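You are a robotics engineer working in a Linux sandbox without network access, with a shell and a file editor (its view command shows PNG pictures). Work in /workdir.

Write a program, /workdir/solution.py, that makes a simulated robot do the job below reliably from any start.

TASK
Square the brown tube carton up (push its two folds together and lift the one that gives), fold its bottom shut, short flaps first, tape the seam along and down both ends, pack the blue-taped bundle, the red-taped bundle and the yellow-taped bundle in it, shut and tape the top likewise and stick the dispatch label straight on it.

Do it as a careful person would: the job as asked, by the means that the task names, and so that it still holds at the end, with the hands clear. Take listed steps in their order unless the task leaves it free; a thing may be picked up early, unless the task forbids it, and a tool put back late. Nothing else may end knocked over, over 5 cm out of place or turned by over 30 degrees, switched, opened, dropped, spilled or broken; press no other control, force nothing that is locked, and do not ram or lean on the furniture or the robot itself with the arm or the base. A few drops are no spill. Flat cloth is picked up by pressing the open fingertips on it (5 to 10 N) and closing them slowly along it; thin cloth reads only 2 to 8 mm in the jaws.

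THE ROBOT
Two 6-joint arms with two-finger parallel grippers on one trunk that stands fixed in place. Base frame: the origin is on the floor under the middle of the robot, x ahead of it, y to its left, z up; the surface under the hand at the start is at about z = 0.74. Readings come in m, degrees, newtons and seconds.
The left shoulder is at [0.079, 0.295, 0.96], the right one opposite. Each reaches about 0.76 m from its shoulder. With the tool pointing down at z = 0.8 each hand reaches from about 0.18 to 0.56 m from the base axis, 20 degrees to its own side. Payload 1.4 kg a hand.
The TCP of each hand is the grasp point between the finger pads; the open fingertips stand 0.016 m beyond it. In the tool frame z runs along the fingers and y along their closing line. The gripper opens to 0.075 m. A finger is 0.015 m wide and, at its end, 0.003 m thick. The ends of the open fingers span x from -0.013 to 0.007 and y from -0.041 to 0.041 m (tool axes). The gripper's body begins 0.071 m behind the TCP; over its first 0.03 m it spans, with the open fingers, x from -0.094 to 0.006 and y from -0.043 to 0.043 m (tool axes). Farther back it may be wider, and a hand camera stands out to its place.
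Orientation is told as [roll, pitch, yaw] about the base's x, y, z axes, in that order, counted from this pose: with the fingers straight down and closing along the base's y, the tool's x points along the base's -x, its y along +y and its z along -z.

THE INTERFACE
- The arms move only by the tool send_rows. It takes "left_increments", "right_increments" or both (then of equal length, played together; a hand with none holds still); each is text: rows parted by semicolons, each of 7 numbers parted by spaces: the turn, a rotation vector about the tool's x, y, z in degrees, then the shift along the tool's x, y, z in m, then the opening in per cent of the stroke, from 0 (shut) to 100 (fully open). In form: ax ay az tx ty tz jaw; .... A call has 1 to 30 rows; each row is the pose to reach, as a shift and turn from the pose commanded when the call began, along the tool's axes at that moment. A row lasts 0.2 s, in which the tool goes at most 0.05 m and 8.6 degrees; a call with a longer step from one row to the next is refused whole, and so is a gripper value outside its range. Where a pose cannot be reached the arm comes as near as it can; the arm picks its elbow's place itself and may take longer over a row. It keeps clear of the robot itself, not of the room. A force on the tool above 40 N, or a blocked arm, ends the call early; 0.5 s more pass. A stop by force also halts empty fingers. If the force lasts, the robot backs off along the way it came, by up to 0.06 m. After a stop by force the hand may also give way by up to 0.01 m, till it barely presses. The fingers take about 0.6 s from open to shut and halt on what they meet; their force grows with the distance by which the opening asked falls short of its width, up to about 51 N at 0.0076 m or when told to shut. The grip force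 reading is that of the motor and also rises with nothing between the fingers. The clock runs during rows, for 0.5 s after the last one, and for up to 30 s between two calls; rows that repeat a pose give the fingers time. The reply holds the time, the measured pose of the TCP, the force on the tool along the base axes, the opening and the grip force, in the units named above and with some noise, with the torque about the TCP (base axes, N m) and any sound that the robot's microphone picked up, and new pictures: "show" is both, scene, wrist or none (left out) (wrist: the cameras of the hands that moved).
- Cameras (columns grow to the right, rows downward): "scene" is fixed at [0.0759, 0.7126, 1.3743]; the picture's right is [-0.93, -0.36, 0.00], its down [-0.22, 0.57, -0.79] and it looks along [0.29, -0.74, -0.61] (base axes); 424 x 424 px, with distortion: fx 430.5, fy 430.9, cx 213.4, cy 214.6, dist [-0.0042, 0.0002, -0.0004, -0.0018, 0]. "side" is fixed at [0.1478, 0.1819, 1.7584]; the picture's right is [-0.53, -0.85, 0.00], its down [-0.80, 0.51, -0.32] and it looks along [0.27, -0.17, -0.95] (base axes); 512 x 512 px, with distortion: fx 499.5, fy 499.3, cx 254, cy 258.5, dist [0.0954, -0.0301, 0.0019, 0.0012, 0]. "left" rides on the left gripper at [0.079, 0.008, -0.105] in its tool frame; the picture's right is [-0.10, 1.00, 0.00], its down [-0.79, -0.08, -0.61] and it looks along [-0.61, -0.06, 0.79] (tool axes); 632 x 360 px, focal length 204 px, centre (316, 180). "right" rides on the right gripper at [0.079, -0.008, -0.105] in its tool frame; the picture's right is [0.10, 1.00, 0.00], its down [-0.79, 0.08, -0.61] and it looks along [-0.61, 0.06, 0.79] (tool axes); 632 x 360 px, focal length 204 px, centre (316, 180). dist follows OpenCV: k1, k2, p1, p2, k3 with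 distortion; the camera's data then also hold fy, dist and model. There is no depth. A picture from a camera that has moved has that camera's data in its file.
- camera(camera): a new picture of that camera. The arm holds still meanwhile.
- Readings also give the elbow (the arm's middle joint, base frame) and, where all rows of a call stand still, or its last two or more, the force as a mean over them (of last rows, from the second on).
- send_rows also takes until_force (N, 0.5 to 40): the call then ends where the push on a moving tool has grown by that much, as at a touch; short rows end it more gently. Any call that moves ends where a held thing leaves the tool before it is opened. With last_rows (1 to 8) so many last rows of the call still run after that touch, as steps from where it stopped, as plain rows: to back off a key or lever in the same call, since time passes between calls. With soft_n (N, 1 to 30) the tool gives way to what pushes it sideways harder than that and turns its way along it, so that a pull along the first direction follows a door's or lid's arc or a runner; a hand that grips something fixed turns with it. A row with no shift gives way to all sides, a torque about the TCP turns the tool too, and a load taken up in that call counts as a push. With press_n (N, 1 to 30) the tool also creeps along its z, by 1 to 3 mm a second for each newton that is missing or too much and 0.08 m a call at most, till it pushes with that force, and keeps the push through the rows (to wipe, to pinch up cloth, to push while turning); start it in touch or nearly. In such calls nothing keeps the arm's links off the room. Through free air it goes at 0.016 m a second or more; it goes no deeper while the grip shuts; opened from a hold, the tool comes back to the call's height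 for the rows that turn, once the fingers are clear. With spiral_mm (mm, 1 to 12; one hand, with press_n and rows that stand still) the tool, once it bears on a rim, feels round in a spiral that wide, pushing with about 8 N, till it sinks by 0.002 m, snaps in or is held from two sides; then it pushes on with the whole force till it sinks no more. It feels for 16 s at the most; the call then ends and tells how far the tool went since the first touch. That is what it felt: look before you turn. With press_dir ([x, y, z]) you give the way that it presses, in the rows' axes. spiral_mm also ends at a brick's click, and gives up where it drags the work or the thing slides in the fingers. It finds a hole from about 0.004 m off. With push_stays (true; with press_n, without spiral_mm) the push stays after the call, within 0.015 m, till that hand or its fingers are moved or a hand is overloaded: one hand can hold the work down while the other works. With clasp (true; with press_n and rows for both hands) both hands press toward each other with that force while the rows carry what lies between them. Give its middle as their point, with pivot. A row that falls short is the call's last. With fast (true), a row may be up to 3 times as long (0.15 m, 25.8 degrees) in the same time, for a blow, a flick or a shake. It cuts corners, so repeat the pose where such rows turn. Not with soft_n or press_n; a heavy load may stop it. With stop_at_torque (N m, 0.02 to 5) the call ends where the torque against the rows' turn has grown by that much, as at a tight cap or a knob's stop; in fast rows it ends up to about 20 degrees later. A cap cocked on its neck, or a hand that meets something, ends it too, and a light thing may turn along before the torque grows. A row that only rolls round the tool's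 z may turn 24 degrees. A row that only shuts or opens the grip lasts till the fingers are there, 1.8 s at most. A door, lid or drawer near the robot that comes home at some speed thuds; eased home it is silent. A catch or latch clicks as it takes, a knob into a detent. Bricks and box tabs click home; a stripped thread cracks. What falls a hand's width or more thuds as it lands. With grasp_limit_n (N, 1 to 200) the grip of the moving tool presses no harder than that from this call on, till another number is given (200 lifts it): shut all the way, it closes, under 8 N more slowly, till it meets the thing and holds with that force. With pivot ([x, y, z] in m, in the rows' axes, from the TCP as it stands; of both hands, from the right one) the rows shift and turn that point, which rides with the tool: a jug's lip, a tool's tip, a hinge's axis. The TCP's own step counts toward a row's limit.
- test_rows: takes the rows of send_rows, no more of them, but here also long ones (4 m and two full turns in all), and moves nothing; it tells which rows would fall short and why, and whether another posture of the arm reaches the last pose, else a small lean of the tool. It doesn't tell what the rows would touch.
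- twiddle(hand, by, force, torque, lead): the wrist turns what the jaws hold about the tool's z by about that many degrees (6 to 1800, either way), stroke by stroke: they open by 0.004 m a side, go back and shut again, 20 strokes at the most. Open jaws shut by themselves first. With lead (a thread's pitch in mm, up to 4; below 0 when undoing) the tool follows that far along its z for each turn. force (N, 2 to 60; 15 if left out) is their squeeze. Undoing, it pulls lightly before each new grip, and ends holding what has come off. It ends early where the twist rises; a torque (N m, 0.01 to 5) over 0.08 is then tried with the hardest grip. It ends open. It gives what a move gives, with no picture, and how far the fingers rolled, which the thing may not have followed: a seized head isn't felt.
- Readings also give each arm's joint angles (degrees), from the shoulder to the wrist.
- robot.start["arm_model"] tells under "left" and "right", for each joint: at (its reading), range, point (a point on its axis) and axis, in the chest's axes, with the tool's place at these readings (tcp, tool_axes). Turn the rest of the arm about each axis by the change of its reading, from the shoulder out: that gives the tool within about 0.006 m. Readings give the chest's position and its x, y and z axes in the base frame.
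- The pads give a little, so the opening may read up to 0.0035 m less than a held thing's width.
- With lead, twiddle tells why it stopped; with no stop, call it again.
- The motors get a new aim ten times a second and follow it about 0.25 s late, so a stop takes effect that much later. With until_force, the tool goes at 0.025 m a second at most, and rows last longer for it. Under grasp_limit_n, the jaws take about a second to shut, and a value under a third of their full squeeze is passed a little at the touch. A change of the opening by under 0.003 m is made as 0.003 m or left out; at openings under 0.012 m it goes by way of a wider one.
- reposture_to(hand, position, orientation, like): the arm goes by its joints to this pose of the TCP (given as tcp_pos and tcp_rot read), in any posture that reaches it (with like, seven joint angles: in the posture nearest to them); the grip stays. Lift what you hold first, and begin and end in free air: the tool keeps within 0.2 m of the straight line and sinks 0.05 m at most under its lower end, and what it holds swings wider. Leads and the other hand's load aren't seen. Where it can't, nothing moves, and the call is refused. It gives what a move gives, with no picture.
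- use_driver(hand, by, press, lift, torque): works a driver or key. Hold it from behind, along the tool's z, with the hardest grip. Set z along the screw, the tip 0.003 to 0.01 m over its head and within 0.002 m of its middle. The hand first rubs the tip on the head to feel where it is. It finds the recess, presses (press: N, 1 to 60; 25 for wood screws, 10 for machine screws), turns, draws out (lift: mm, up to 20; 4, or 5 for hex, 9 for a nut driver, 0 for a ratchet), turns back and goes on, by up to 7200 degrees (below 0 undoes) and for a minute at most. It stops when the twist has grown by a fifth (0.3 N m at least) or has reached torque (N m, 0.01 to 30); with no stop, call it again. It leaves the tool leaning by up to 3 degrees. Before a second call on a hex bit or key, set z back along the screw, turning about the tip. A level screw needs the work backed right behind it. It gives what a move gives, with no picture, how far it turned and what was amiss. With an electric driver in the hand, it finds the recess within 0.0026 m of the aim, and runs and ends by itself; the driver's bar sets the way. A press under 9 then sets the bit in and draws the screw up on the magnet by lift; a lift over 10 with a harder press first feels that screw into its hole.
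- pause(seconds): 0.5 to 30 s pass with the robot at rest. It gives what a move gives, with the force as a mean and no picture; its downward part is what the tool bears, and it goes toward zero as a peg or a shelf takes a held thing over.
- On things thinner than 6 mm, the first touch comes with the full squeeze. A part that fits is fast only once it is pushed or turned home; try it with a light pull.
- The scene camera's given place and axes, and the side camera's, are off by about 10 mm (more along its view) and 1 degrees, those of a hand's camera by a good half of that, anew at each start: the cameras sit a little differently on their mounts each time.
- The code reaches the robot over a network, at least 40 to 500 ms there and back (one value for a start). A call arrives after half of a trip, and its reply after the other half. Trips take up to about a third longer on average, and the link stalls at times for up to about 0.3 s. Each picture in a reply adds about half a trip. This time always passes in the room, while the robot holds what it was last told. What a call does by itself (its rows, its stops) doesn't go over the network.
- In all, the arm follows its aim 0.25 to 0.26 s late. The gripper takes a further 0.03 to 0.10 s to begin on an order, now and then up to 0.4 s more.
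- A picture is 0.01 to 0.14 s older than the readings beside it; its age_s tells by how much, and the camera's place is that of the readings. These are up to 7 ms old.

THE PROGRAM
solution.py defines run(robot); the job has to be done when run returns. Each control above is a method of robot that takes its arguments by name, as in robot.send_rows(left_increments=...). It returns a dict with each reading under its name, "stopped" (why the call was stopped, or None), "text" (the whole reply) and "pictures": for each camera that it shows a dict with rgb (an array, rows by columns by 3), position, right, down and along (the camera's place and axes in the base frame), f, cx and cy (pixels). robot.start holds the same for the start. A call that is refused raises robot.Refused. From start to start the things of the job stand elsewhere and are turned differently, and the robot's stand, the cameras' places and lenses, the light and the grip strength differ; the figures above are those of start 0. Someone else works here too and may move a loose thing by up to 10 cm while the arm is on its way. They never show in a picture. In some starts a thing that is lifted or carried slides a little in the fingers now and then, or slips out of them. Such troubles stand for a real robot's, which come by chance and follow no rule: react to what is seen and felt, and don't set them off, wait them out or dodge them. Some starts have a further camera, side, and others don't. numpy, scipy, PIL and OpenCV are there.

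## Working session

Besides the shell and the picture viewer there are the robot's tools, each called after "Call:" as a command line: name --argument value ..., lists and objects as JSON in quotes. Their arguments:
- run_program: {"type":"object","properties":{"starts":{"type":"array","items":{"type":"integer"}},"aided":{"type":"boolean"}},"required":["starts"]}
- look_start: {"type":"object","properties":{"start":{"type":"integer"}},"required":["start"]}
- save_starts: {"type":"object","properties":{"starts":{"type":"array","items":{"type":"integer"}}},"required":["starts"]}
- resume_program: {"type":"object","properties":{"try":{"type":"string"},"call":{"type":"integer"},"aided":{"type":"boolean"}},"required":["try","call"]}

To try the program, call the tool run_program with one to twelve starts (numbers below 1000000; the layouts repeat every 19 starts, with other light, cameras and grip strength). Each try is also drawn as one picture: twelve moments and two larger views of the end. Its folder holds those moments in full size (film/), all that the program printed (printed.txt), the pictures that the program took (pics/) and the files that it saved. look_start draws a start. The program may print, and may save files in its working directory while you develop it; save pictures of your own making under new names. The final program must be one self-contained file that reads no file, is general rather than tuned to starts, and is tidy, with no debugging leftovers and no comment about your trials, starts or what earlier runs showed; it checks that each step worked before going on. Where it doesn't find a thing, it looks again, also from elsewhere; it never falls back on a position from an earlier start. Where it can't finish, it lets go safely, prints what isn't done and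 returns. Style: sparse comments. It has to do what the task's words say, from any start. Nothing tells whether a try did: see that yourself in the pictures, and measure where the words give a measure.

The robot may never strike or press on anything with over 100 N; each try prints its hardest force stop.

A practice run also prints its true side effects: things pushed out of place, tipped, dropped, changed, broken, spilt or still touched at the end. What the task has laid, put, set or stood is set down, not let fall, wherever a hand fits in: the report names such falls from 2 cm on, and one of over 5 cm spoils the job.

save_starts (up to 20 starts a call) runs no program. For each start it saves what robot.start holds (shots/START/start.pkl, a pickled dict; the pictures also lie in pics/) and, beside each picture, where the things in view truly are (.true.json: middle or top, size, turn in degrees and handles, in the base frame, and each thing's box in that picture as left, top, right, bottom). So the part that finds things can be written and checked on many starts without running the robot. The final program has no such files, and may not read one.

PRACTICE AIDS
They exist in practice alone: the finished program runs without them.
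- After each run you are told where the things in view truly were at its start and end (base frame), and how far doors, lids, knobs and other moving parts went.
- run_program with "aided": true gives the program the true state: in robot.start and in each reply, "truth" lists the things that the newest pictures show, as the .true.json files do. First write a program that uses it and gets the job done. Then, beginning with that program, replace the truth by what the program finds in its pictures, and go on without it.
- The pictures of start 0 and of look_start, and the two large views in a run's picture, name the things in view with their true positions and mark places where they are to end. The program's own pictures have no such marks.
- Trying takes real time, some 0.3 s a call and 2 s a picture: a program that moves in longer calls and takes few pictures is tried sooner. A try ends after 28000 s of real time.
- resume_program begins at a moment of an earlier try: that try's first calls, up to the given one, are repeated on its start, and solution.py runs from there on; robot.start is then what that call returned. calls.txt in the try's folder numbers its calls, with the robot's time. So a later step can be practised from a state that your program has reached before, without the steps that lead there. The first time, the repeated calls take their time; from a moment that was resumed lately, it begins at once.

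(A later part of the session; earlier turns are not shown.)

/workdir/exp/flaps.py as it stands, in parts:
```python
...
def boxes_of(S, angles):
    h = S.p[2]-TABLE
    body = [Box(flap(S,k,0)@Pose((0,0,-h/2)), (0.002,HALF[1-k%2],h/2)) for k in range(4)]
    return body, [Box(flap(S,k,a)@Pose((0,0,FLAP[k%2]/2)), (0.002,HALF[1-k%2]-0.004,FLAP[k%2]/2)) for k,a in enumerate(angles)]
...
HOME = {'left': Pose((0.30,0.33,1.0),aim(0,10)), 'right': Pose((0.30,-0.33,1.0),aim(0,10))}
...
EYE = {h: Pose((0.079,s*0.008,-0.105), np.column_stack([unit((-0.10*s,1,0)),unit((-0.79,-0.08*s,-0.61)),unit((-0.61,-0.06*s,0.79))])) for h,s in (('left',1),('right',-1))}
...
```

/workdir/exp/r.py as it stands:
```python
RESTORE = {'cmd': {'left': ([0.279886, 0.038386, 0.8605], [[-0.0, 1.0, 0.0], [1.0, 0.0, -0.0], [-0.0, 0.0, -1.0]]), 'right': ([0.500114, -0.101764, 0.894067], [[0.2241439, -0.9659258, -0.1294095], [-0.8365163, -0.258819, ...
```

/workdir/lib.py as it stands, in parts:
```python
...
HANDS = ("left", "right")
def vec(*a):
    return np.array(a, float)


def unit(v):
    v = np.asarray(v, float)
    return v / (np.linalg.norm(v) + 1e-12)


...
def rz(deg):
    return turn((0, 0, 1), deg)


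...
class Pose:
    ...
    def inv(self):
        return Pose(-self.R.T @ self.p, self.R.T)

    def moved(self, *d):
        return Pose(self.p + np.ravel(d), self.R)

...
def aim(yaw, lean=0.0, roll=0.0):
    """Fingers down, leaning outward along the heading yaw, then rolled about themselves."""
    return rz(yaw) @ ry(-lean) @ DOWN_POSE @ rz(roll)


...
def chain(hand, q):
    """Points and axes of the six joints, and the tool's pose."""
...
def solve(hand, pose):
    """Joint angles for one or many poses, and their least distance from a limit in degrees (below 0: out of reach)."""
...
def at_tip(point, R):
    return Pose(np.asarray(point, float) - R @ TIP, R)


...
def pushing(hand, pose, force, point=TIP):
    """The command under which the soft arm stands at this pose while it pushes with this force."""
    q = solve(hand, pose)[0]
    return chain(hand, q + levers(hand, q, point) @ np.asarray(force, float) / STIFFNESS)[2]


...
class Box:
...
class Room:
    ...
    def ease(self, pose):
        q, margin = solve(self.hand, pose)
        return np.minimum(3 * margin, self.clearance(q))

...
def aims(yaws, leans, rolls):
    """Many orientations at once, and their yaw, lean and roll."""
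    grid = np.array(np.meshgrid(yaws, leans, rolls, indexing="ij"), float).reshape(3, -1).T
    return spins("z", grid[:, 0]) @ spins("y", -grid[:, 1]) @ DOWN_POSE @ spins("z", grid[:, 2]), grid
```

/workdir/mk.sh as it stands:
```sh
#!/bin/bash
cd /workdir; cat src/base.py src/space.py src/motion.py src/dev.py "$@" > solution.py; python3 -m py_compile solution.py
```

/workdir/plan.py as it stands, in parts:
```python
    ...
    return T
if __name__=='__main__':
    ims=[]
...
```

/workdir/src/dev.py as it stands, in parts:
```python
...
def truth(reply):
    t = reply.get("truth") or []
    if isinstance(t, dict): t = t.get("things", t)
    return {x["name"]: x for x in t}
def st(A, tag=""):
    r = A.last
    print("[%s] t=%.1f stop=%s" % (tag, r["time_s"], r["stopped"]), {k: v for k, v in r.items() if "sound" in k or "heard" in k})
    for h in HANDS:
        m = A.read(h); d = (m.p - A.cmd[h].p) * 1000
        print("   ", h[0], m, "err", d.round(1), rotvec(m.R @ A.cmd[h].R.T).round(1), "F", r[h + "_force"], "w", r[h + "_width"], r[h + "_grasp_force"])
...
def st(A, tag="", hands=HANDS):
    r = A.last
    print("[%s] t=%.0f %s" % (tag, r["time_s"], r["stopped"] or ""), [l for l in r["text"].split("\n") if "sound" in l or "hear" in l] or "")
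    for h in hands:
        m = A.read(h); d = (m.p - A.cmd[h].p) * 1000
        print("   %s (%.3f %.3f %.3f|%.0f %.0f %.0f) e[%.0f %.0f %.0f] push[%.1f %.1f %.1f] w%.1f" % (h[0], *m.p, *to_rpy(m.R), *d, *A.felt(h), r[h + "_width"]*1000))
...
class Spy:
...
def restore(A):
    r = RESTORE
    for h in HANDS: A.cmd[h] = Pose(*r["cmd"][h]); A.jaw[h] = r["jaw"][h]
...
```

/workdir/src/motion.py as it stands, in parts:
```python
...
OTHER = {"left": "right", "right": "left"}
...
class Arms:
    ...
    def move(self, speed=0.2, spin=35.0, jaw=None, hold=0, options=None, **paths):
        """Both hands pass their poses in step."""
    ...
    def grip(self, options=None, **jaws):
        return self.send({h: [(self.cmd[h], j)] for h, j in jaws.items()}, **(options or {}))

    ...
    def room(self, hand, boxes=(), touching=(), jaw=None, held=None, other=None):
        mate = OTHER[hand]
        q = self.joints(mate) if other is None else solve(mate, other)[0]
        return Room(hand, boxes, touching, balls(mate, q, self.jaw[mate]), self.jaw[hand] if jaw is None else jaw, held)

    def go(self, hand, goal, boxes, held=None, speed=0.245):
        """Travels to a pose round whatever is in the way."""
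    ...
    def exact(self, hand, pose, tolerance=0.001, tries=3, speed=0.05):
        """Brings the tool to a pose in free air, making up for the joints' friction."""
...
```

View /workdir/v/m.png

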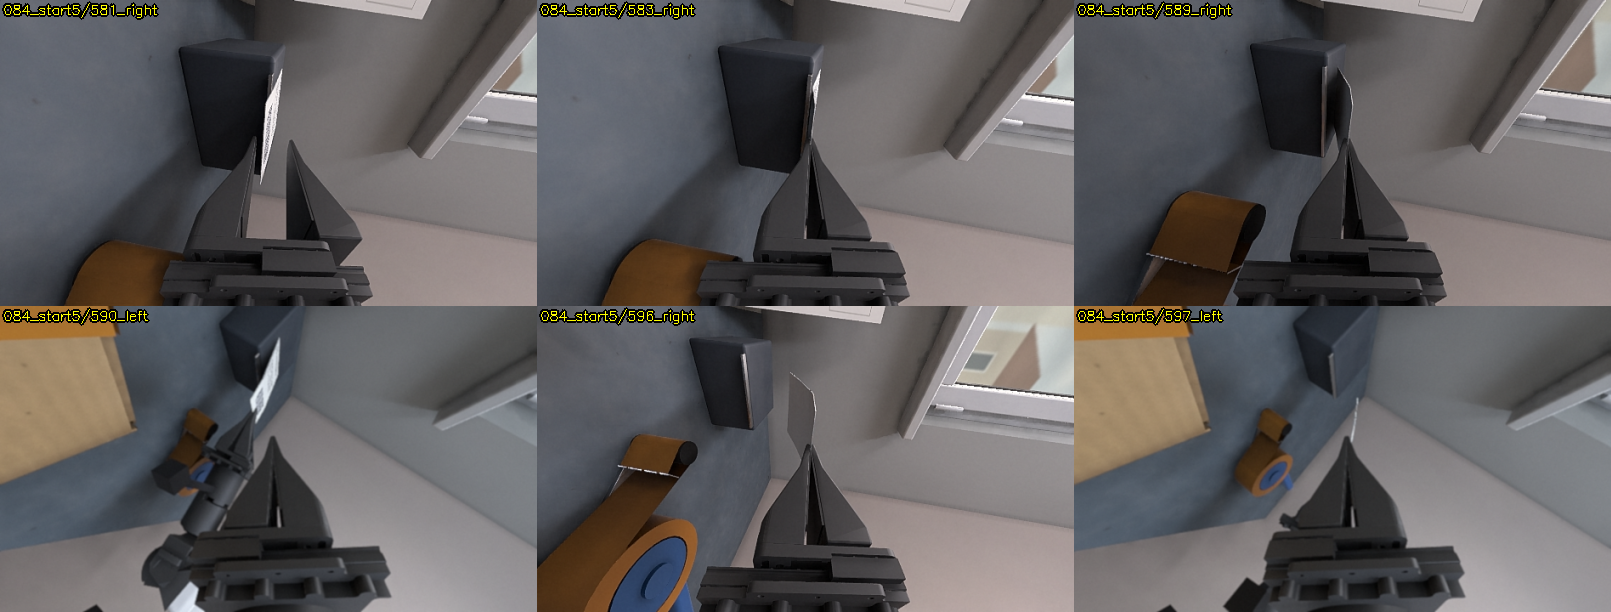

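```bash
cd /workdir; cat > exp/x.py <<'E'
def lab(A, cams, S=None):
    T = {}
    for c in cams: T.update(truth(A.robot.camera(camera=c)))
    t = T.get('dispatch label'); print('   L', t and {k:v for k,v in t.items() if k not in ('name','box','size')}, t and S and S.inv()@vec(*t['centre'])); return t
def run(robot):
    robot = Spy(robot); A = Arms(robot); restore(A)
    S = Pose((0.431,-0.031,0.8455), rz(148)); u = S.R[:,0]; n = -S.R[:,1]
    body, fl = boxes_of(S,[90]*4); obs=body+fl
    fd = [Box(Pose((0.711,-0.3,0.777)),(0.06,0.06,0.038)), Box(Pose((0.463,-0.454,0.769),rz(76)),(0.155,0.063,0.03))]
    g = at_tip((0.628+0.012,-0.3,0.815), aim(0,70,-90))
    A.grip(right=35); A.go('right', g@Pose((0,0,-0.05)), obs+fd)
    A.exact('right', g); A.grip(right=0)
    A.move(right=[g.moved(-0.01,0,0.015),g.moved(-0.05,0,0.07),g.moved(-0.08,0,0.13)], speed=0.06); lab(A,('right',))
    put = lambda dx,z,l=65: at_tip(S@vec(0.045-dx,0.038,z), aim(-32,l,-90))
    A.go('left', Pose((0.33,0.33,1.0),aim(0,10)), obs)
    A.go('right', put(0.02,0.09), obs+fd, speed=0.15); st(A,'over',['right'])
    def pad(x,z,f=0,y=0.038): return pushing('left', at_tip(S@vec(x,y,z), aim(-70,40)), (0,0,-f))
    A.grip(left=40); A.go('left', pad(-0.03,0.08,y=-0.03), obs); lab(A,('left','side'),S)
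    for dx,z in ((0.017,0.06),(0.012,0.04),(0.006,0.022),(0,0.008)):
        A.move(right=put(dx,z), speed=0.04); lab(A,('left',),S)
    A.move(left=[pad(-0.025,0.03),pad(-0.025,0.004),pad(-0.025,0.002,5)], speed=0.06); st(A,'pad'); lab(A,('left',),S)
    A.grip(right=20); lab(A,('left',),S); A.move(right=[put(-0.03,0.012),put(-0.06,0.04)], speed=0.04); lab(A,('left','right'),S)
    A.go('right', HOME['right'], obs)
    A.move(left=[pad(-0.045,0.002,5),pad(0.05,0.002,5)], speed=0.05); A.move(left=[pad(0.05,0.005),pad(0,0.08,y=-0.03)]); lab(A,('left','side'),S)
E
./mk.sh exp/r.py exp/flaps.py exp/turn.py exp/x.py
```

```text
(no output)
```

Call:
resume_program --try "083_start5" --call 487 --aided true

```text
start 5: the program crashed; ended at 896 s after 29 calls; force stops 0; side effects: tc label is still touched; picture: runs/085_start5/film.png
truly, at the start (base frame, m): brown tube carton middle [0.46, -0.09, 0.742], turned -90.0 degrees; blue-taped bundle middle [0.435, 0.068, 0.758], turned 86.0 degrees; brown tube carton inside top [0.415, -0.09, 0.823], turned -90.0 degrees; red-taped bundle middle [0.426, 0.141, 0.758], turned -94.0 degrees; yellow-taped bundle middle [0.574, 0.281, 0.758], turned -51.0 degrees; dispatch label middle [0.685, -0.3, 0.815], turned -90.0 degrees; brown tube carton front bottom flap middle [0.369, -0.09, 0.742], turned to 0.0 degrees (shut 90.0, open 0.0); brown tube carton left bottom flap middle [0.373, -0.05, 0.748], turned to 0.0 degrees (shut 90.0, open 0.0); brown tube carton back bottom flap middle [0.369, -0.25, 0.751], turned to 0.0 degrees (shut 90.0, open 0.0); brown tube carton left wall middle [0.46, -0.05, 0.748], turned to 2.0 degrees (shut 90.0, open 0.0); brown tube carton back wall middle [0.46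, -0.25, 0.751], turned to 178.0 degrees (shut 90.0, open 0.0); brown tube carton front top flap middle [0.551, -0.09, 0.742], turned to 0.0 degrees (shut 90.0, open 0.0); brown tube carton left top flap middle [0.547, -0.05, 0.748], turned to 0.0 degrees (shut 90.0, open 0.0); brown tube carton back top flap middle [0.551, -0.25, 0.751], turned to 0.0 degrees (shut 90.0, open 0.0); leaflet middle [0.0, 0.799, 0.873], turned 0.0 degrees
truly, at the end (base frame, m): brown tube carton middle [0.388, -0.101, 0.792], turned 148.0 degrees; dispatch label middle [0.412, -0.07, 0.846], turned -122.0 degrees; brown tube carton front top flap middle [0.409, -0.066, 0.843], turned to 90.1 degrees (shut 90.0, open 0.0); brown tube carton back top flap middle [0.457, 0.001, 0.843], turned to 90.0 degrees (shut 90.0, open 0.0); brown tube carton left top flap middle [0.503, -0.075, 0.839], turned to 89.8 degrees (shut 90.0, open 0.0); brown tube carton right top flap middle [0.364, 0.009, 0.839], turned to 89.8 degrees (shut 90.0, open 0.0); brown tube carton right wall middle [0.33, 0.032, 0.792], turned to 91.6 degrees (shut 90.0, open 0.0); brown tube carton left wall middle [0.536, -0.097, 0.792], turned to 91.6 degrees (shut 90.0, open 0.0); brown tube carton back wall middle [0.478, 0.036, 0.792], turned to 88.4 degrees (shut 90.0, open 0.0); label feeder middle [0.711, -0.3, 0.777], turned -90.0 degrees; blue tape gun middle [0.463, -0.454, 0.769], turned 76.0 degrees; leaflet middle [0.824, 0.01, 0.873], turned -90.0 degrees
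truly, parts that move: brown tube carton front bottom flap turns from 90 (shut) to 0 (open) degrees: 0 at the start, 0 to 90 on the way, 90 at the end; brown tube carton left bottom flap turns from 90 (shut) to 0 (open) degrees: 0 at the start, 0 to 0 on the way, 0 at the end; brown tube carton back bottom flap turns from 90 (shut) to 0 (open) degrees: 0 at the start, 0 to 0 on the way, 0 at the end; brown tube carton left wall turns from 90 (shut) to 0 (open) degrees: 2 at the start, 2 to 91.6 on the way, 91.6 at the end; brown tube carton back wall turns from 90 (shut) to 0 (open) degrees: 178 at the start, 88.4 to 178 on the way, 88.4 at the end; brown tube carton front top flap turns from 90 (shut) to 0 (open) degrees: 0 at the start, 0 to 90.2 on the way, 90.1 at the end; brown tube carton left top flap turns from 90 (shut) to 0 (open) degrees: 0 at the start, 0 to 89.9 on the way, 89.8 at the end; brown tube carton back top flap turns from 90 (shut) to 0 (open) degrees: 0 at the start, 0 to 90.1 on the way, 90 at the end
   L {'centre': [0.597, -0.302, 0.918], 'yaw': -90.0, 'tilt': 34, 'foot_top_z': [0.889, 0.948]} None
[over] t=876  
   r (0.376 -0.045 0.941|-65 0 58) e[-0 -1 -2] push[-1.2 -0.3 0.8] w0.0
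   L {'centre': [0.42, -0.073, 0.9], 'yaw': -123.0, 'tilt': 39, 'foot_top_z': [0.866, 0.934]} [-0.0129  0.0414  0.0545]
   L {'centre': [0.42, -0.072, 0.876], 'yaw': -123.0, 'tilt': 35, 'foot_top_z': [0.845, 0.907]} [-0.0124  0.0406  0.0305]
   L {'centre': [0.419, -0.073, 0.866], 'yaw': -123.0, 'tilt': 22, 'foot_top_z': [0.845, 0.887]} [-0.0121  0.042   0.0205]
   L {'centre': [0.416, -0.071, 0.856], 'yaw': -123.0, 'tilt': 8, 'foot_top_z': [0.845, 0.868]} [-0.0085  0.0419  0.0105]
   L {'centre': [0.416, -0.071, 0.853], 'yaw': -123.0, 'tilt': 2, 'foot_top_z': [0.845, 0.861]} [-0.0085  0.0419  0.0075]
[pad] t=891  
   l (0.435 -0.062 0.861|3 -40 -72) e[22 -13 30] push[-1.0 -0.6 -4.9] w30.0
   r (0.362 -0.035 0.868|-66 0 58) e[3 -1 8] push[-1.0 0.1 -0.9] w0.0
   L {'centre': [0.415, -0.071, 0.853], 'yaw': -123.0, 'tilt': 1, 'foot_top_z': [0.845, 0.861]} [-0.0076  0.0424  0.0075]
   L {'centre': [0.413, -0.07, 0.848], 'yaw': -122.0, 'tilt': 0, 'foot_top_z': [0.845, 0.852]} [-0.0054  0.0426  0.0025]
   L {'centre': [0.412, -0.07, 0.846], 'yaw': -122.0, 'tilt': 0, 'foot_top_z': [0.845, 0.847]} [-0.0046  0.0431  0.0005]
Traceback (most recent call last):
  File "solution.py", line 616, in run
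    A.go('right', HOME['right'], obs)
    ~~~~^^^^^^^^^^^^^^^^^^^^^^^^^^^^^
  File "solution.py", line 389, in go
    raise Trouble("no way for the %s hand" % hand)
<run_path>.Trouble: no way for the right hand
```

```bash
cd /workdir
cat > exp/cal.py <<'E'
def run(robot):
    robot = Spy(robot); A = Arms(robot); T = truth(robot.start); rng = np.random.default_rng(1)
    c = T['brown tube carton']; C = Pose(c['centre'], rz(c['yaw'])); mid = C@vec(0.04,0,0)
    L = vec(*T['dispatch label']['centre']); fwd = rz(45 if L[1]>0 else 0)
    obs = [Box(Pose((0.5,0,0.76)),(1,1,0.06)), Box(Pose(L+fwd@vec(0.25,0.3,0), fwd),(0.2,0.3,0.28))]
    data = []
    def shot(cam):
        r = robot.camera(camera=cam); data.append(dict(cam=cam, pic=r['pictures'][cam], truth=r.get('truth'), read={k:v for k,v in A.last.items() if k not in ('pictures','truth')}, cmd={h:(A.cmd[h].p,A.cmd[h].R) for h in HANDS}))
    shot('scene')
    R, grid = aims(range(-150,151,10), range(-20,81,5), range(-100,101,10))
    for h in HANDS:
        s = 1 if h=='left' else -1
        A.go(OTHER[h], Pose((0.2,-s*0.6,1.0), aim(-s*60,10)), obs); n = 0
        while n < 26:
            tgt = mid + vec(rng.uniform(-0.05,0.15), rng.uniform(-0.15,0.15), 0)
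            p = vec(rng.uniform(0.2,0.6), rng.uniform(-0.3,0.3)+0.1*s+mid[1], rng.uniform(0.92,1.15))
            d = unit(tgt-p); dc = np.einsum('nij,i->nj', R@EYE[h].R, d)
            ok = (dc[:,2]>0.85)&(dc[:,1]<-0.1)
            if np.linalg.norm(tgt-p)>0.45 or not ok.any(): continue
            P = Pose(p-R[ok]@EYE[h].p, R[ok]); e = A.room(h,obs).ease(P); good = np.flatnonzero(e>25)
            if not len(good): continue
            g = P[rng.choice(good)]
            try: A.go(h, g, obs)
            except (Trouble, RuntimeError) as x: print(x); continue
            shot(h); n += 1
            if n%4==0:
                shot('scene')
                q = solve(h,g)[0]
                for sg in (1,-1):
                    A.move(**{h:[chain(h,q+sg*vec(2,2,2,3,3,3))[2],g]}, soft=True); shot(h)
    pickle.dump(dict(data=data, start={k:v for k,v in robot.start.items()}), open('cal.pkl','wb'))
E
./mk.sh exp/flaps.py exp/cal.py
```

```text
(no output)
```

Call:
run_program --starts '[0,6]' --aided true

```text
start 0: the program ran to its end; ended at 292 s after 169 calls; force stops 0; side effects: none; picture: runs/086_start0/film.png
truly, at the start (base frame, m): brown tube carton middle [0.345, -0.054, 0.742], turned -101.0 degrees; blue-taped bundle middle [0.341, 0.131, 0.758], turned -95.0 degrees; brown tube carton inside top [0.301, -0.046, 0.823], turned -101.0 degrees; red-taped bundle middle [0.407, 0.256, 0.758], turned -101.0 degrees; yellow-taped bundle middle [0.415, 0.342, 0.758], turned 91.0 degrees; dispatch label middle [0.518, -0.234, 0.815], turned -88.0 degrees; brown tube carton left wall middle [0.352, -0.015, 0.748], turned to 2.0 degrees (shut 90.0, open 0.0); brown tube carton front bottom flap middle [0.255, -0.037, 0.742],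 turned to 0.0 degrees (shut 90.0, open 0.0); brown tube carton left bottom flap middle [0.267, 0.002, 0.748], turned to 0.0 degrees (shut 90.0, open 0.0); brown tube carton back wall middle [0.315, -0.211, 0.751], turned to 178.0 degrees (shut 90.0, open 0.0); brown tube carton front top flap middle [0.434, -0.071, 0.742], turned to 0.0 degrees (shut 90.0, open 0.0); brown tube carton left top flap middle [0.438, -0.031, 0.748], turned to 0.0 degrees (shut 90.0, open 0.0); brown tube carton back bottom flap middle [0.225, -0.194, 0.751], turned to 0.0 degrees (shut 90.0, open 0.0); brown tube carton back top flap middle [0.404, -0.228, 0.751], turned to 0.0 degrees (shut 90.0, open 0.0); label feeder middle [0.543, -0.233, 0.777], turned -88.0 degrees; leaflet middle [0.652, 0.084, 0.873], turned -92.0 degrees
truly, at the end (base frame, m): blue-taped bundle middle [0.341, 0.131, 0.758], turned -95.0 degrees; brown tube carton inside top [0.301, -0.046, 0.823], turned -101.0 degrees; red-taped bundle middle [0.407, 0.256, 0.758], turned -101.0 degrees; yellow-taped bundle middle [0.415, 0.342, 0.758], turned 91.0 degrees; dispatch label middle [0.518, -0.234, 0.815], turned -88.0 degrees; brown tube carton front top flap middle [0.434, -0.071, 0.742], turned to 0.0 degrees (shut 90.0, open 0.0); brown tube carton left top flap middle [0.438, -0.031, 0.748], turned to 0.0 degrees (shut 90.0, open 0.0); label feeder middle [0.543, -0.233, 0.777], turned -88.0 degrees; brown tube carton left wall middle [0.352, -0.015, 0.748], turned to 2.0 degrees (shut 90.0, open 0.0); brown tube carton back top flap middle [0.404, -0.228, 0.751], turned to 0.0 degrees (shut 90.0, open 0.0); leaflet middle [0.652, 0.084, 0.873], turned -92.0 degrees; brown tube carton back wall middle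 [0.315, -0.211, 0.751], turned to 178.0 degrees (shut 90.0, open 0.0); brown tube carton left bottom flap middle [0.267, 0.002, 0.748], turned to 0.0 degrees (shut 90.0, open 0.0); brown tube carton front bottom flap middle [0.255, -0.037, 0.742], turned to 0.0 degrees (shut 90.0, open 0.0); brown tube carton back bottom flap middle [0.225, -0.194, 0.751], turned to 0.0 degrees (shut 90.0, open 0.0); blue tape gun middle [0.343, -0.448, 0.769], turned 5.0 degrees
truly, parts that move: brown tube carton left wall turns from 90 (shut) to 0 (open) degrees: 2 at the start, 2 to 2 on the way, 2 at the end; brown tube carton front bottom flap turns from 90 (shut) to 0 (open) degrees: 0 at the start, 0 to 0 on the way, 0 at the end; brown tube carton left bottom flap turns from 90 (shut) to 0 (open) degrees: 0 at the start, 0 to 0 on the way, 0 at the end; brown tube carton back wall turns from 90 (shut) to 0 (open) degrees: 178 at the start, 178 to 178 on the way, 178 at the end; brown tube carton front top flap turns from 90 (shut) to 0 (open) degrees: 0 at the start, 0 to 0 on the way, 0 at the end; brown tube carton left top flap turns from 90 (shut) to 0 (open) degrees: 0 at the start, 0 to 0 on the way, 0 at the end; brown tube carton back bottom flap turns from 90 (shut) to 0 (open) degrees: 0 at the start, 0 to 0 on the way, 0 at the end; brown tube carton back top flap turns from 90 (shut) to 0 (open) degrees: 0 at the start, 0 to 0 on the way, 0 at the end
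rearm leant on something, up to 12 N
   <22 send_rows> the right forearm leant on something, up to 12 N
   <25 send_rows> the right forearm leant on something, up to 12 N
   <27 send_rows> the right forearm leant on something, up to 12 N
   <29 send_rows> the right forearm leant on something, up to 12 N
   <31 send_rows> the right forearm leant on something, up to 12 N
   <33 send_rows> the right forearm leant on something, up to 13 N
   <35 send_rows> the right forearm leant on something, up to 13 N
   <38 send_rows> the right forearm leant on something, up to 12 N
   <40 send_rows> the right forearm leant on something, up to 12 N
   <42 send_rows> the right forearm leant on something, up to 12 N
   <44 send_rows> the right forearm leant on something, up to 12 N
   <46 send_rows> the right forearm leant on something, up to 12 N
   <48 send_rows> the right forearm leant on something, up to 12 N
   <51 send_rows> the right forearm leant on something, up to 12 N
   <53 send_rows> the right forearm leant on something, up to 12 N
   <55 send_rows> the right forearm leant on something, up to 13 N
   <57 send_rows> the right forearm leant on something, up to 12 N
   <59 send_rows> the right forearm leant on something, up to 12 N
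   <61 send_rows> the right forearm leant on something, up to 12 N
   <64 send_rows> the right forearm leant on something, up to 12 N
   <66 send_rows> the right forearm leant on something, up to 12 N
   <68 send_rows> the right forearm leant on something, up to 13 N
   <70 send_rows> the right forearm leant on something, up to 12 N
   <72 send_rows> the right forearm leant on something, up to 12 N
   <74 send_rows> the right forearm leant on something, up to 12 N
   <77 send_rows> the right forearm leant on something, up to 13 N
   <79 send_rows> the right forearm leant on something, up to 13 N
   <81 send_rows> the right forearm leant on something, up to 12 N
   <83 send_rows> the right forearm leant on something, up to 12 N
   <85 send_rows> the right forearm leant on something, up to 13 N
   <86 send_rows> the right forearm leant on something, up to 36 N | stopped in row 3 (right hand): the arm was blocked; the commanded pose is now the measured one
[FAILED] t=137 stopped in row 3 (right hand): the arm was blocked; the commanded pose is now the measured one 
   l (0.199 0.600 0.998|0 -10 60) e[-1 -0 -2] push[0.1 -0.4 1.8] w75.1
   r (0.208 -0.583 1.002|-4 -7 -55) e[0 0 0] push[0.0 0.0 0.0] w75.1
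move failed
no way for the right hand

start 6: the program ran to its end; ended at 226 s after 167 calls; force stops 0; side effects: none; picture: runs/086_start6/film.png
truly, at the start (base frame, m): brown tube carton middle [0.383, -0.091, 0.742], turned -94.0 degrees; blue-taped bundle middle [0.542, -0.088, 0.758], turned 177.0 degrees; brown tube carton inside top [0.339, -0.088, 0.823], turned -94.0 degrees; red-taped bundle middle [0.422, 0.1, 0.758], turned -81.0 degrees; yellow-taped bundle middle [0.454, 0.2, 0.758], turned 86.0 degrees; dispatch label middle [0.641, -0.356, 0.815], turned -113.0 degrees; brown tube carton back wall middle [0.372, -0.251, 0.751], turned to 178.0 degrees (shut 90.0, open 0.0); brown tube carton back bottom flap middle [0.281, -0.244, 0.751], turned to 0.0 degrees (shut 90.0, open 0.0); brown tube carton left bottom flap middle [0.299, -0.045, 0.748], turned to 0.0 degrees (shut 90.0, open 0.0); brown tube carton back top flap middle [0.463, -0.257, 0.751], turned to 0.0 degrees (shut 90.0, open 0.0); brown tube carton front bottom flap middle [0.292, -0.085, 0.742], turned to 0.0 degrees (shut 90.0, open 0.0); brown tube carton left wall middle [0.386, -0.051, 0.748], turned to 2.0 degrees (shut 90.0, open 0.0); brown tube carton front top flap middle [0.474, -0.097, 0.742], turned to 0.0 degrees (shut 90.0, open 0.0); brown tube carton left top flap middle [0.473, -0.057, 0.748], turned to 0.0 degrees (shut 90.0, open 0.0); blue tape gun middle [0.393, -0.548, 0.769], turned 5.0 degrees; label feeder middle [0.665, -0.366, 0.777], turned -113.0 degrees
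truly, at the end (base frame, m): brown tube carton middle [0.383, -0.091, 0.742], turned -94.0 degrees; blue-taped bundle middle [0.542, -0.088, 0.758], turned 177.0 degrees; brown tube carton inside top [0.339, -0.088, 0.823], turned -94.0 degrees; red-taped bundle middle [0.422, 0.1, 0.758], turned -81.0 degrees; yellow-taped bundle middle [0.454, 0.2, 0.758], turned 86.0 degrees; dispatch label middle [0.641, -0.356, 0.815], turned -113.0 degrees; brown tube carton back top flap middle [0.463, -0.257, 0.751], turned to 0.0 degrees (shut 90.0, open 0.0); brown tube carton back wall middle [0.372, -0.251, 0.751], turned to 178.0 degrees (shut 90.0, open 0.0); brown tube carton front top flap middle [0.474, -0.097, 0.742], turned to 0.0 degrees (shut 90.0, open 0.0); brown tube carton left top flap middle [0.473, -0.057, 0.748], turned to 0.0 degrees (shut 90.0, open 0.0); brown tube carton left wall middle [0.386, -0.051, 0.748], turned to 2.0 degrees (shut 90.0, open 0.0); brown tube carton back bottom flap middle [0.281, -0.244, 0.751], turned to 0.0 degrees (shut 90.0, open 0.0); brown tube carton front bottom flap middle [0.292, -0.085, 0.742], turned to 0.0 degrees (shut 90.0, open 0.0); brown tube carton left bottom flap middle [0.299, -0.045, 0.748], turned to 0.0 degrees (shut 90.0, open 0.0); label feeder middle [0.665, -0.366, 0.777], turned -113.0 degrees; leaflet middle [0.708, -0.039, 0.873], turned -87.0 degrees
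truly, parts that move: brown tube carton back wall turns from 90 (shut) to 0 (open) degrees: 178 at the start, 178 to 178 on the way, 178 at the end; brown tube carton back bottom flap turns from 90 (shut) to 0 (open) degrees: 0 at the start, 0 to 0 on the way, 0 at the end; brown tube carton left bottom flap turns from 90 (shut) to 0 (open) degrees: 0 at the start, 0 to 0 on the way, 0 at the end; brown tube carton back top flap turns from 90 (shut) to 0 (open) degrees: 0 at the start, 0 to 0 on the way, 0 at the end; brown tube carton front bottom flap turns from 90 (shut) to 0 (open) degrees: 0 at the start, 0 to 0 on the way, 0 at the end; brown tube carton left wall turns from 90 (shut) to 0 (open) degrees: 2 at the start, 2 to 2 on the way, 2 at the end; brown tube carton front top flap turns from 90 (shut) to 0 (open) degrees: 0 at the start, 0 to 0 on the way, 0 at the end; brown tube carton left top flap turns from 90 (shut) to 0 (open) degrees: 0 at the start, 0 to 0 on the way, 0 at the end
```

View /workdir/runs/086_start0/film.png

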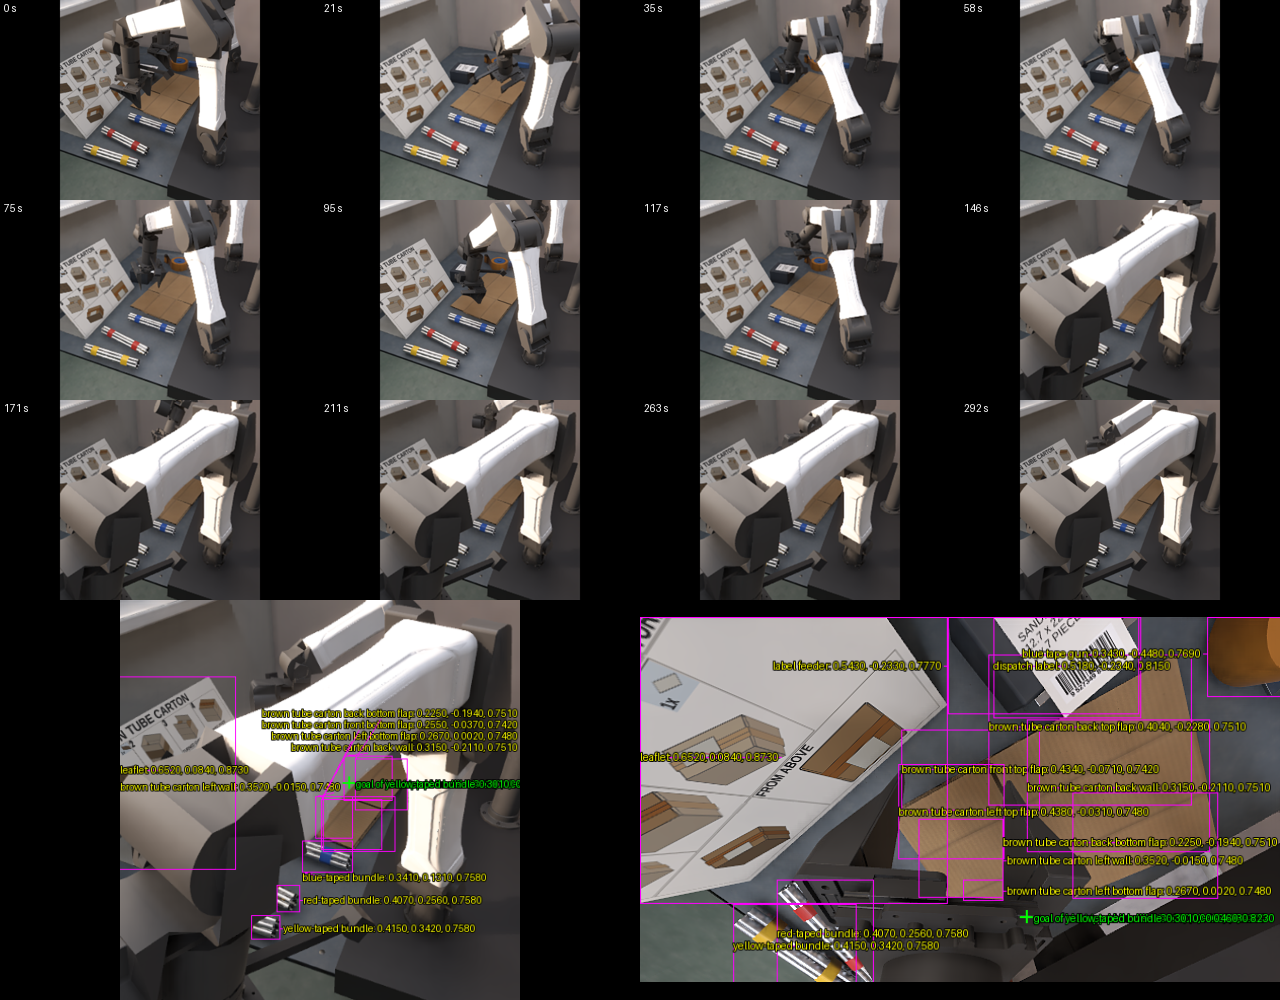

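```bash
cd /workdir; head -5 runs/086_start0/printed.txt; python3 -c "
import pickle
D=pickle.load(open('runs/086_start6/cal.pkl','rb')); print(len(D['data'])); d=D['data'][1]; print({k:v for k,v in d['pic'].items() if k!='rgb'}); print(d['read']); 
for t in d['truth']: print(t)
"
```

```text
   <2 send_rows> the right forearm leant on something, up to 13 N
   <3 send_rows> the right forearm leant on something, up to 13 N
   <5 send_rows> the right forearm leant on something, up to 13 N
   <7 send_rows> the right forearm leant on something, up to 13 N
   <9 send_rows> the right forearm leant on something, up to 12 N
89
{'position': array([0.2589, 0.2386, 0.9918]), 'right': array([ 0.6317, -0.1421,  0.762 ]), 'down': array([-0.671 , -0.5926,  0.4457]), 'along': array([ 0.3883, -0.7928, -0.4697]), 'f': 203.6, 'cx': 316.0, 'cy': 180.0, 'age_s': 0.027}
{'stopped': None, 'text': "time_s: 6.6\nleft_tcp_pos: [0.3105, 0.1346, 0.929]\nleft_tcp_rot: [49.4, -8.0, -103.4]\nleft_force: [0.2, -2.1, 1.1]\nleft_moment: [-0.02, 0.07, -0.02]\nleft_width: 0.0749\nleft_grasp_force: 0.0\nleft_joint angles: [53.6, -21.0, 0.0, 151.0, 5.2, 114.9, -56.5]\nleft_elbow: [0.016, 0.3599, 1.207]\nright_tcp_pos: [0.2008, -0.6006, 0.9987]\nright_tcp_rot: [-0.2, -9.8, -60.1]\nright_force: [-0.1, 1.7, -0.4]\nright_moment: [0.0, -0.01, -0.01]\nright_width: 0.0749\nright_grasp_force: 0.2\nright_joint angles: [-64.6, 14.0, 0.0, 83.7, 72.6, 89.4, -4.4]\nright_elbow: [0.0962, -0.3761, 1.216]\nleft joints allow a turn about the tool's z of: [60.0, -190.0]\nchest position: [-0.0002, 0.0, 0.96]\nchest axes: [[1.0, 0.0, 0.0], [0.0, 1.0, 0.0], [0.0, 0.0, 1.0]]", 'time_s': 6.6, 'left_tcp_pos': [0.3105, 0.1346, 0.929], 'left_tcp_rot': [49.4, -8.0, -103.4], 'left_force': [0.2, -2.1, 1.1], 'left_moment': [-0.02, 0.07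, -0.02], 'left_width': 0.0749, 'left_grasp_force': 0.0, 'left_joint angles': [53.6, -21.0, 0.0, 151.0, 5.2, 114.9, -56.5], 'left_elbow': [0.016, 0.3599, 1.207], 'right_tcp_pos': [0.2008, -0.6006, 0.9987], 'right_tcp_rot': [-0.2, -9.8, -60.1], 'right_force': [-0.1, 1.7, -0.4], 'right_moment': [0.0, -0.01, -0.01], 'right_width': 0.0749, 'right_grasp_force': 0.2, 'right_joint angles': [-64.6, 14.0, 0.0, 83.7, 72.6, 89.4, -4.4], 'right_elbow': [0.0962, -0.3761, 1.216], "left joints allow a turn about the tool's z of": [60.0, -190.0], 'chest position': [-0.0002, 0.0, 0.96], 'chest axes': [[1.0, 0.0, 0.0], [0.0, 1.0, 0.0], [0.0, 0.0, 1.0]]}
{'name': 'brown tube carton', 'centre': [0.383, -0.091, 0.742], 'size': [0.24, 0.101, 0.004], 'yaw': -94.0, 'tilt': 0, 'foot_top_z': [0.74, 0.743]}
{'name': 'blue-taped bundle', 'centre': [0.542, -0.088, 0.758], 'size': [0.038, 0.22, 0.035], 'yaw': 177.0, 'tilt': 0, 'foot_top_z': [0.74, 0.775]}
{'name': 'brown tube carton inside', 'top': [0.339, -0.088, 0.823], 'size': [0.228, 0.148], 'yaw': -94.0}
{'name': 'red-taped bundle', 'centre': [0.422, 0.1, 0.758], 'size': [0.038, 0.22, 0.035], 'yaw': -81.0, 'tilt': 0, 'foot_top_z': [0.74, 0.775]}
{'name': 'yellow-taped bundle', 'centre': [0.454, 0.2, 0.758], 'size': [0.038, 0.22, 0.035], 'yaw': 86.0, 'tilt': 0, 'foot_top_z': [0.74, 0.775]}
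{'name': 'dispatch label', 'centre': [0.641, -0.356, 0.815], 'size': [0.076, 0.114, 0.0], 'yaw': -113.0, 'tilt': 0, 'foot_top_z': [0.814, 0.816]}
{'name': 'brown tube carton left bottom flap', 'centre': [0.299, -0.045, 0.748], 'handles': [[0.265, -0.068, 0.749]], 'moves': 'turns', 'axis': [-0.07, -1.0, 0.03], 'pivot': [0.339, -0.048, 0.748], 'now': 0.0, 'shut_open': [90.0, 0.0]}
{'name': 'brown tube carton left wall', 'centre': [0.386, -0.051, 0.748], 'moves': 'turns', 'axis': [-1.0, 0.07, 0.0], 'pivot': [0.38, -0.131, 0.749], 'now': 2.0, 'shut_open': [90.0, 0.0]}
{'name': 'brown tube carton front bottom flap', 'centre': [0.292, -0.085, 0.742], 'handles': [[0.263, -0.043, 0.742]], 'moves': 'turns', 'axis': [0.07, 1.0, 0.0], 'pivot': [0.333, -0.087, 0.742], 'now': 0.0, 'shut_open': [90.0, 0.0]}
{'name': 'brown tube carton left top flap', 'centre': [0.473, -0.057, 0.748], 'handles': [[0.505, -0.059, 0.748]], 'moves': 'turns', 'axis': [0.07, 1.0, -0.03], 'pivot': [0.433, -0.054, 0.748], 'now': 0.0, 'shut_open': [90.0, 0.0]}
{'name': 'blue tape gun', 'centre': [0.393, -0.548, 0.769], 'size': [0.307, 0.125, 0.058], 'yaw': 5.0, 'tilt': 0, 'foot_top_z': [0.74, 0.798], 'handles': [[0.302, -0.573, 0.769]]}
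{'name': 'brown tube carton front top flap', 'centre': [0.474, -0.097, 0.742], 'handles': [[0.507, -0.1, 0.742]], 'moves': 'turns', 'axis': [-0.07, -1.0, 0.0], 'pivot': [0.434, -0.095, 0.742], 'now': 0.0, 'shut_open': [90.0, 0.0]}
{'name': 'brown tube carton back bottom flap', 'centre': [0.281, -0.244, 0.751], 'handles': [[0.246, -0.281, 0.751]], 'moves': 'turns', 'axis': [-0.07, -1.0, 0.0], 'pivot': [0.321, -0.247, 0.751], 'now': 0.0, 'shut_open': [90.0, 0.0]}
{'name': 'brown tube carton back wall', 'centre': [0.372, -0.251, 0.751], 'moves': 'turns', 'axis': [-1.0, 0.07, 0.0], 'pivot': [0.363, -0.37, 0.749], 'now': 178.0, 'shut_open': [90.0, 0.0]}
{'name': 'ball bearing', 'centre': [0.045, 0.43, 0.744], 'size': [0.028, 0.028, 0.008], 'yaw': 180.0, 'tilt': 0, 'foot_top_z': [0.74, 0.748]}
{'name': 'leaflet', 'centre': [0.708, -0.039, 0.873], 'size': [0.42, 0.193, 0.265], 'yaw': -87.0, 'tilt': 0, 'foot_top_z': [0.74, 1.005]}
```

```bash
cd /workdir; cat > ov.py <<'E'
import pickle,sys,numpy as np,cv2
from lib import *
def cam_pose(p): return Pose(p['position'], np.column_stack([p['right'],p['down'],p['along']]))
def project(p, X, C=None):
    Y = (C or cam_pose(p)).inv()@X
    return np.c_[p['cx']+p['f']*Y[:,0]/Y[:,2], p['cy']+p['f']*Y[:,1]/Y[:,2]], Y[:,2]
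def draw(im,p,a,b,col,C=None):
    X = np.linspace(a,b,30); uv,z = project(p,X,C)
    for i in range(29):
        if z[i]>0.02 and z[i+1]>0.02 and np.abs(uv[i:i+2]).max()<3000: cv2.line(im,tuple((uv[i]*16).astype(int)),tuple((uv[i+1]*16).astype(int)),col,1,cv2.LINE_AA,4)
def rect(P,x0,x1,y0,y1,z): 
    c=[P@vec(*k,z) for k in ((x0,y0),(x1,y0),(x1,y1),(x0,y1))]; return list(zip(c,c[1:]+c[:1]))
def model(T):
    c=T['brown tube carton']; C=Pose(c['centre'],rz(c['yaw'])); l=T['dispatch label']; L=Pose(l['centre'],rz(l['yaw']))
    return rect(C,-0.12,0.28,-0.1305,0.1305,0.006)+rect(L,-0.038,0.038,-0.057,0.057,0)
if __name__=='__main__':
    D=pickle.load(open(sys.argv[1],'rb')); T={}
    for d in D['data']: T.update({t['name']:t for t in d['truth']})
    ims=[]
    for i in map(int,sys.argv[2:]):
        d=D['data'][i]; im=d['pic']['rgb'][...,::-1].copy()
        for a,b in model(T): draw(im,d['pic'],a,b,(0,255,0))
        cv2.putText(im,'%d %s'%(i,d['cam']),(5,15),0,0.5,(0,255,255)); ims.append(cv2.resize(im,(632,360)) if d['cam']=='scene' else im)
    cv2.imwrite('v/m.png',np.vstack([np.hstack(ims[i:i+3]) for i in range(0,len(ims),3)]))
E
cat src/base.py src/space.py > lib.py; python3 ov.py runs/086_start0/cal.pkl 1 2 3 8 9 10 47 48 53
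```

```text
(no output)
```

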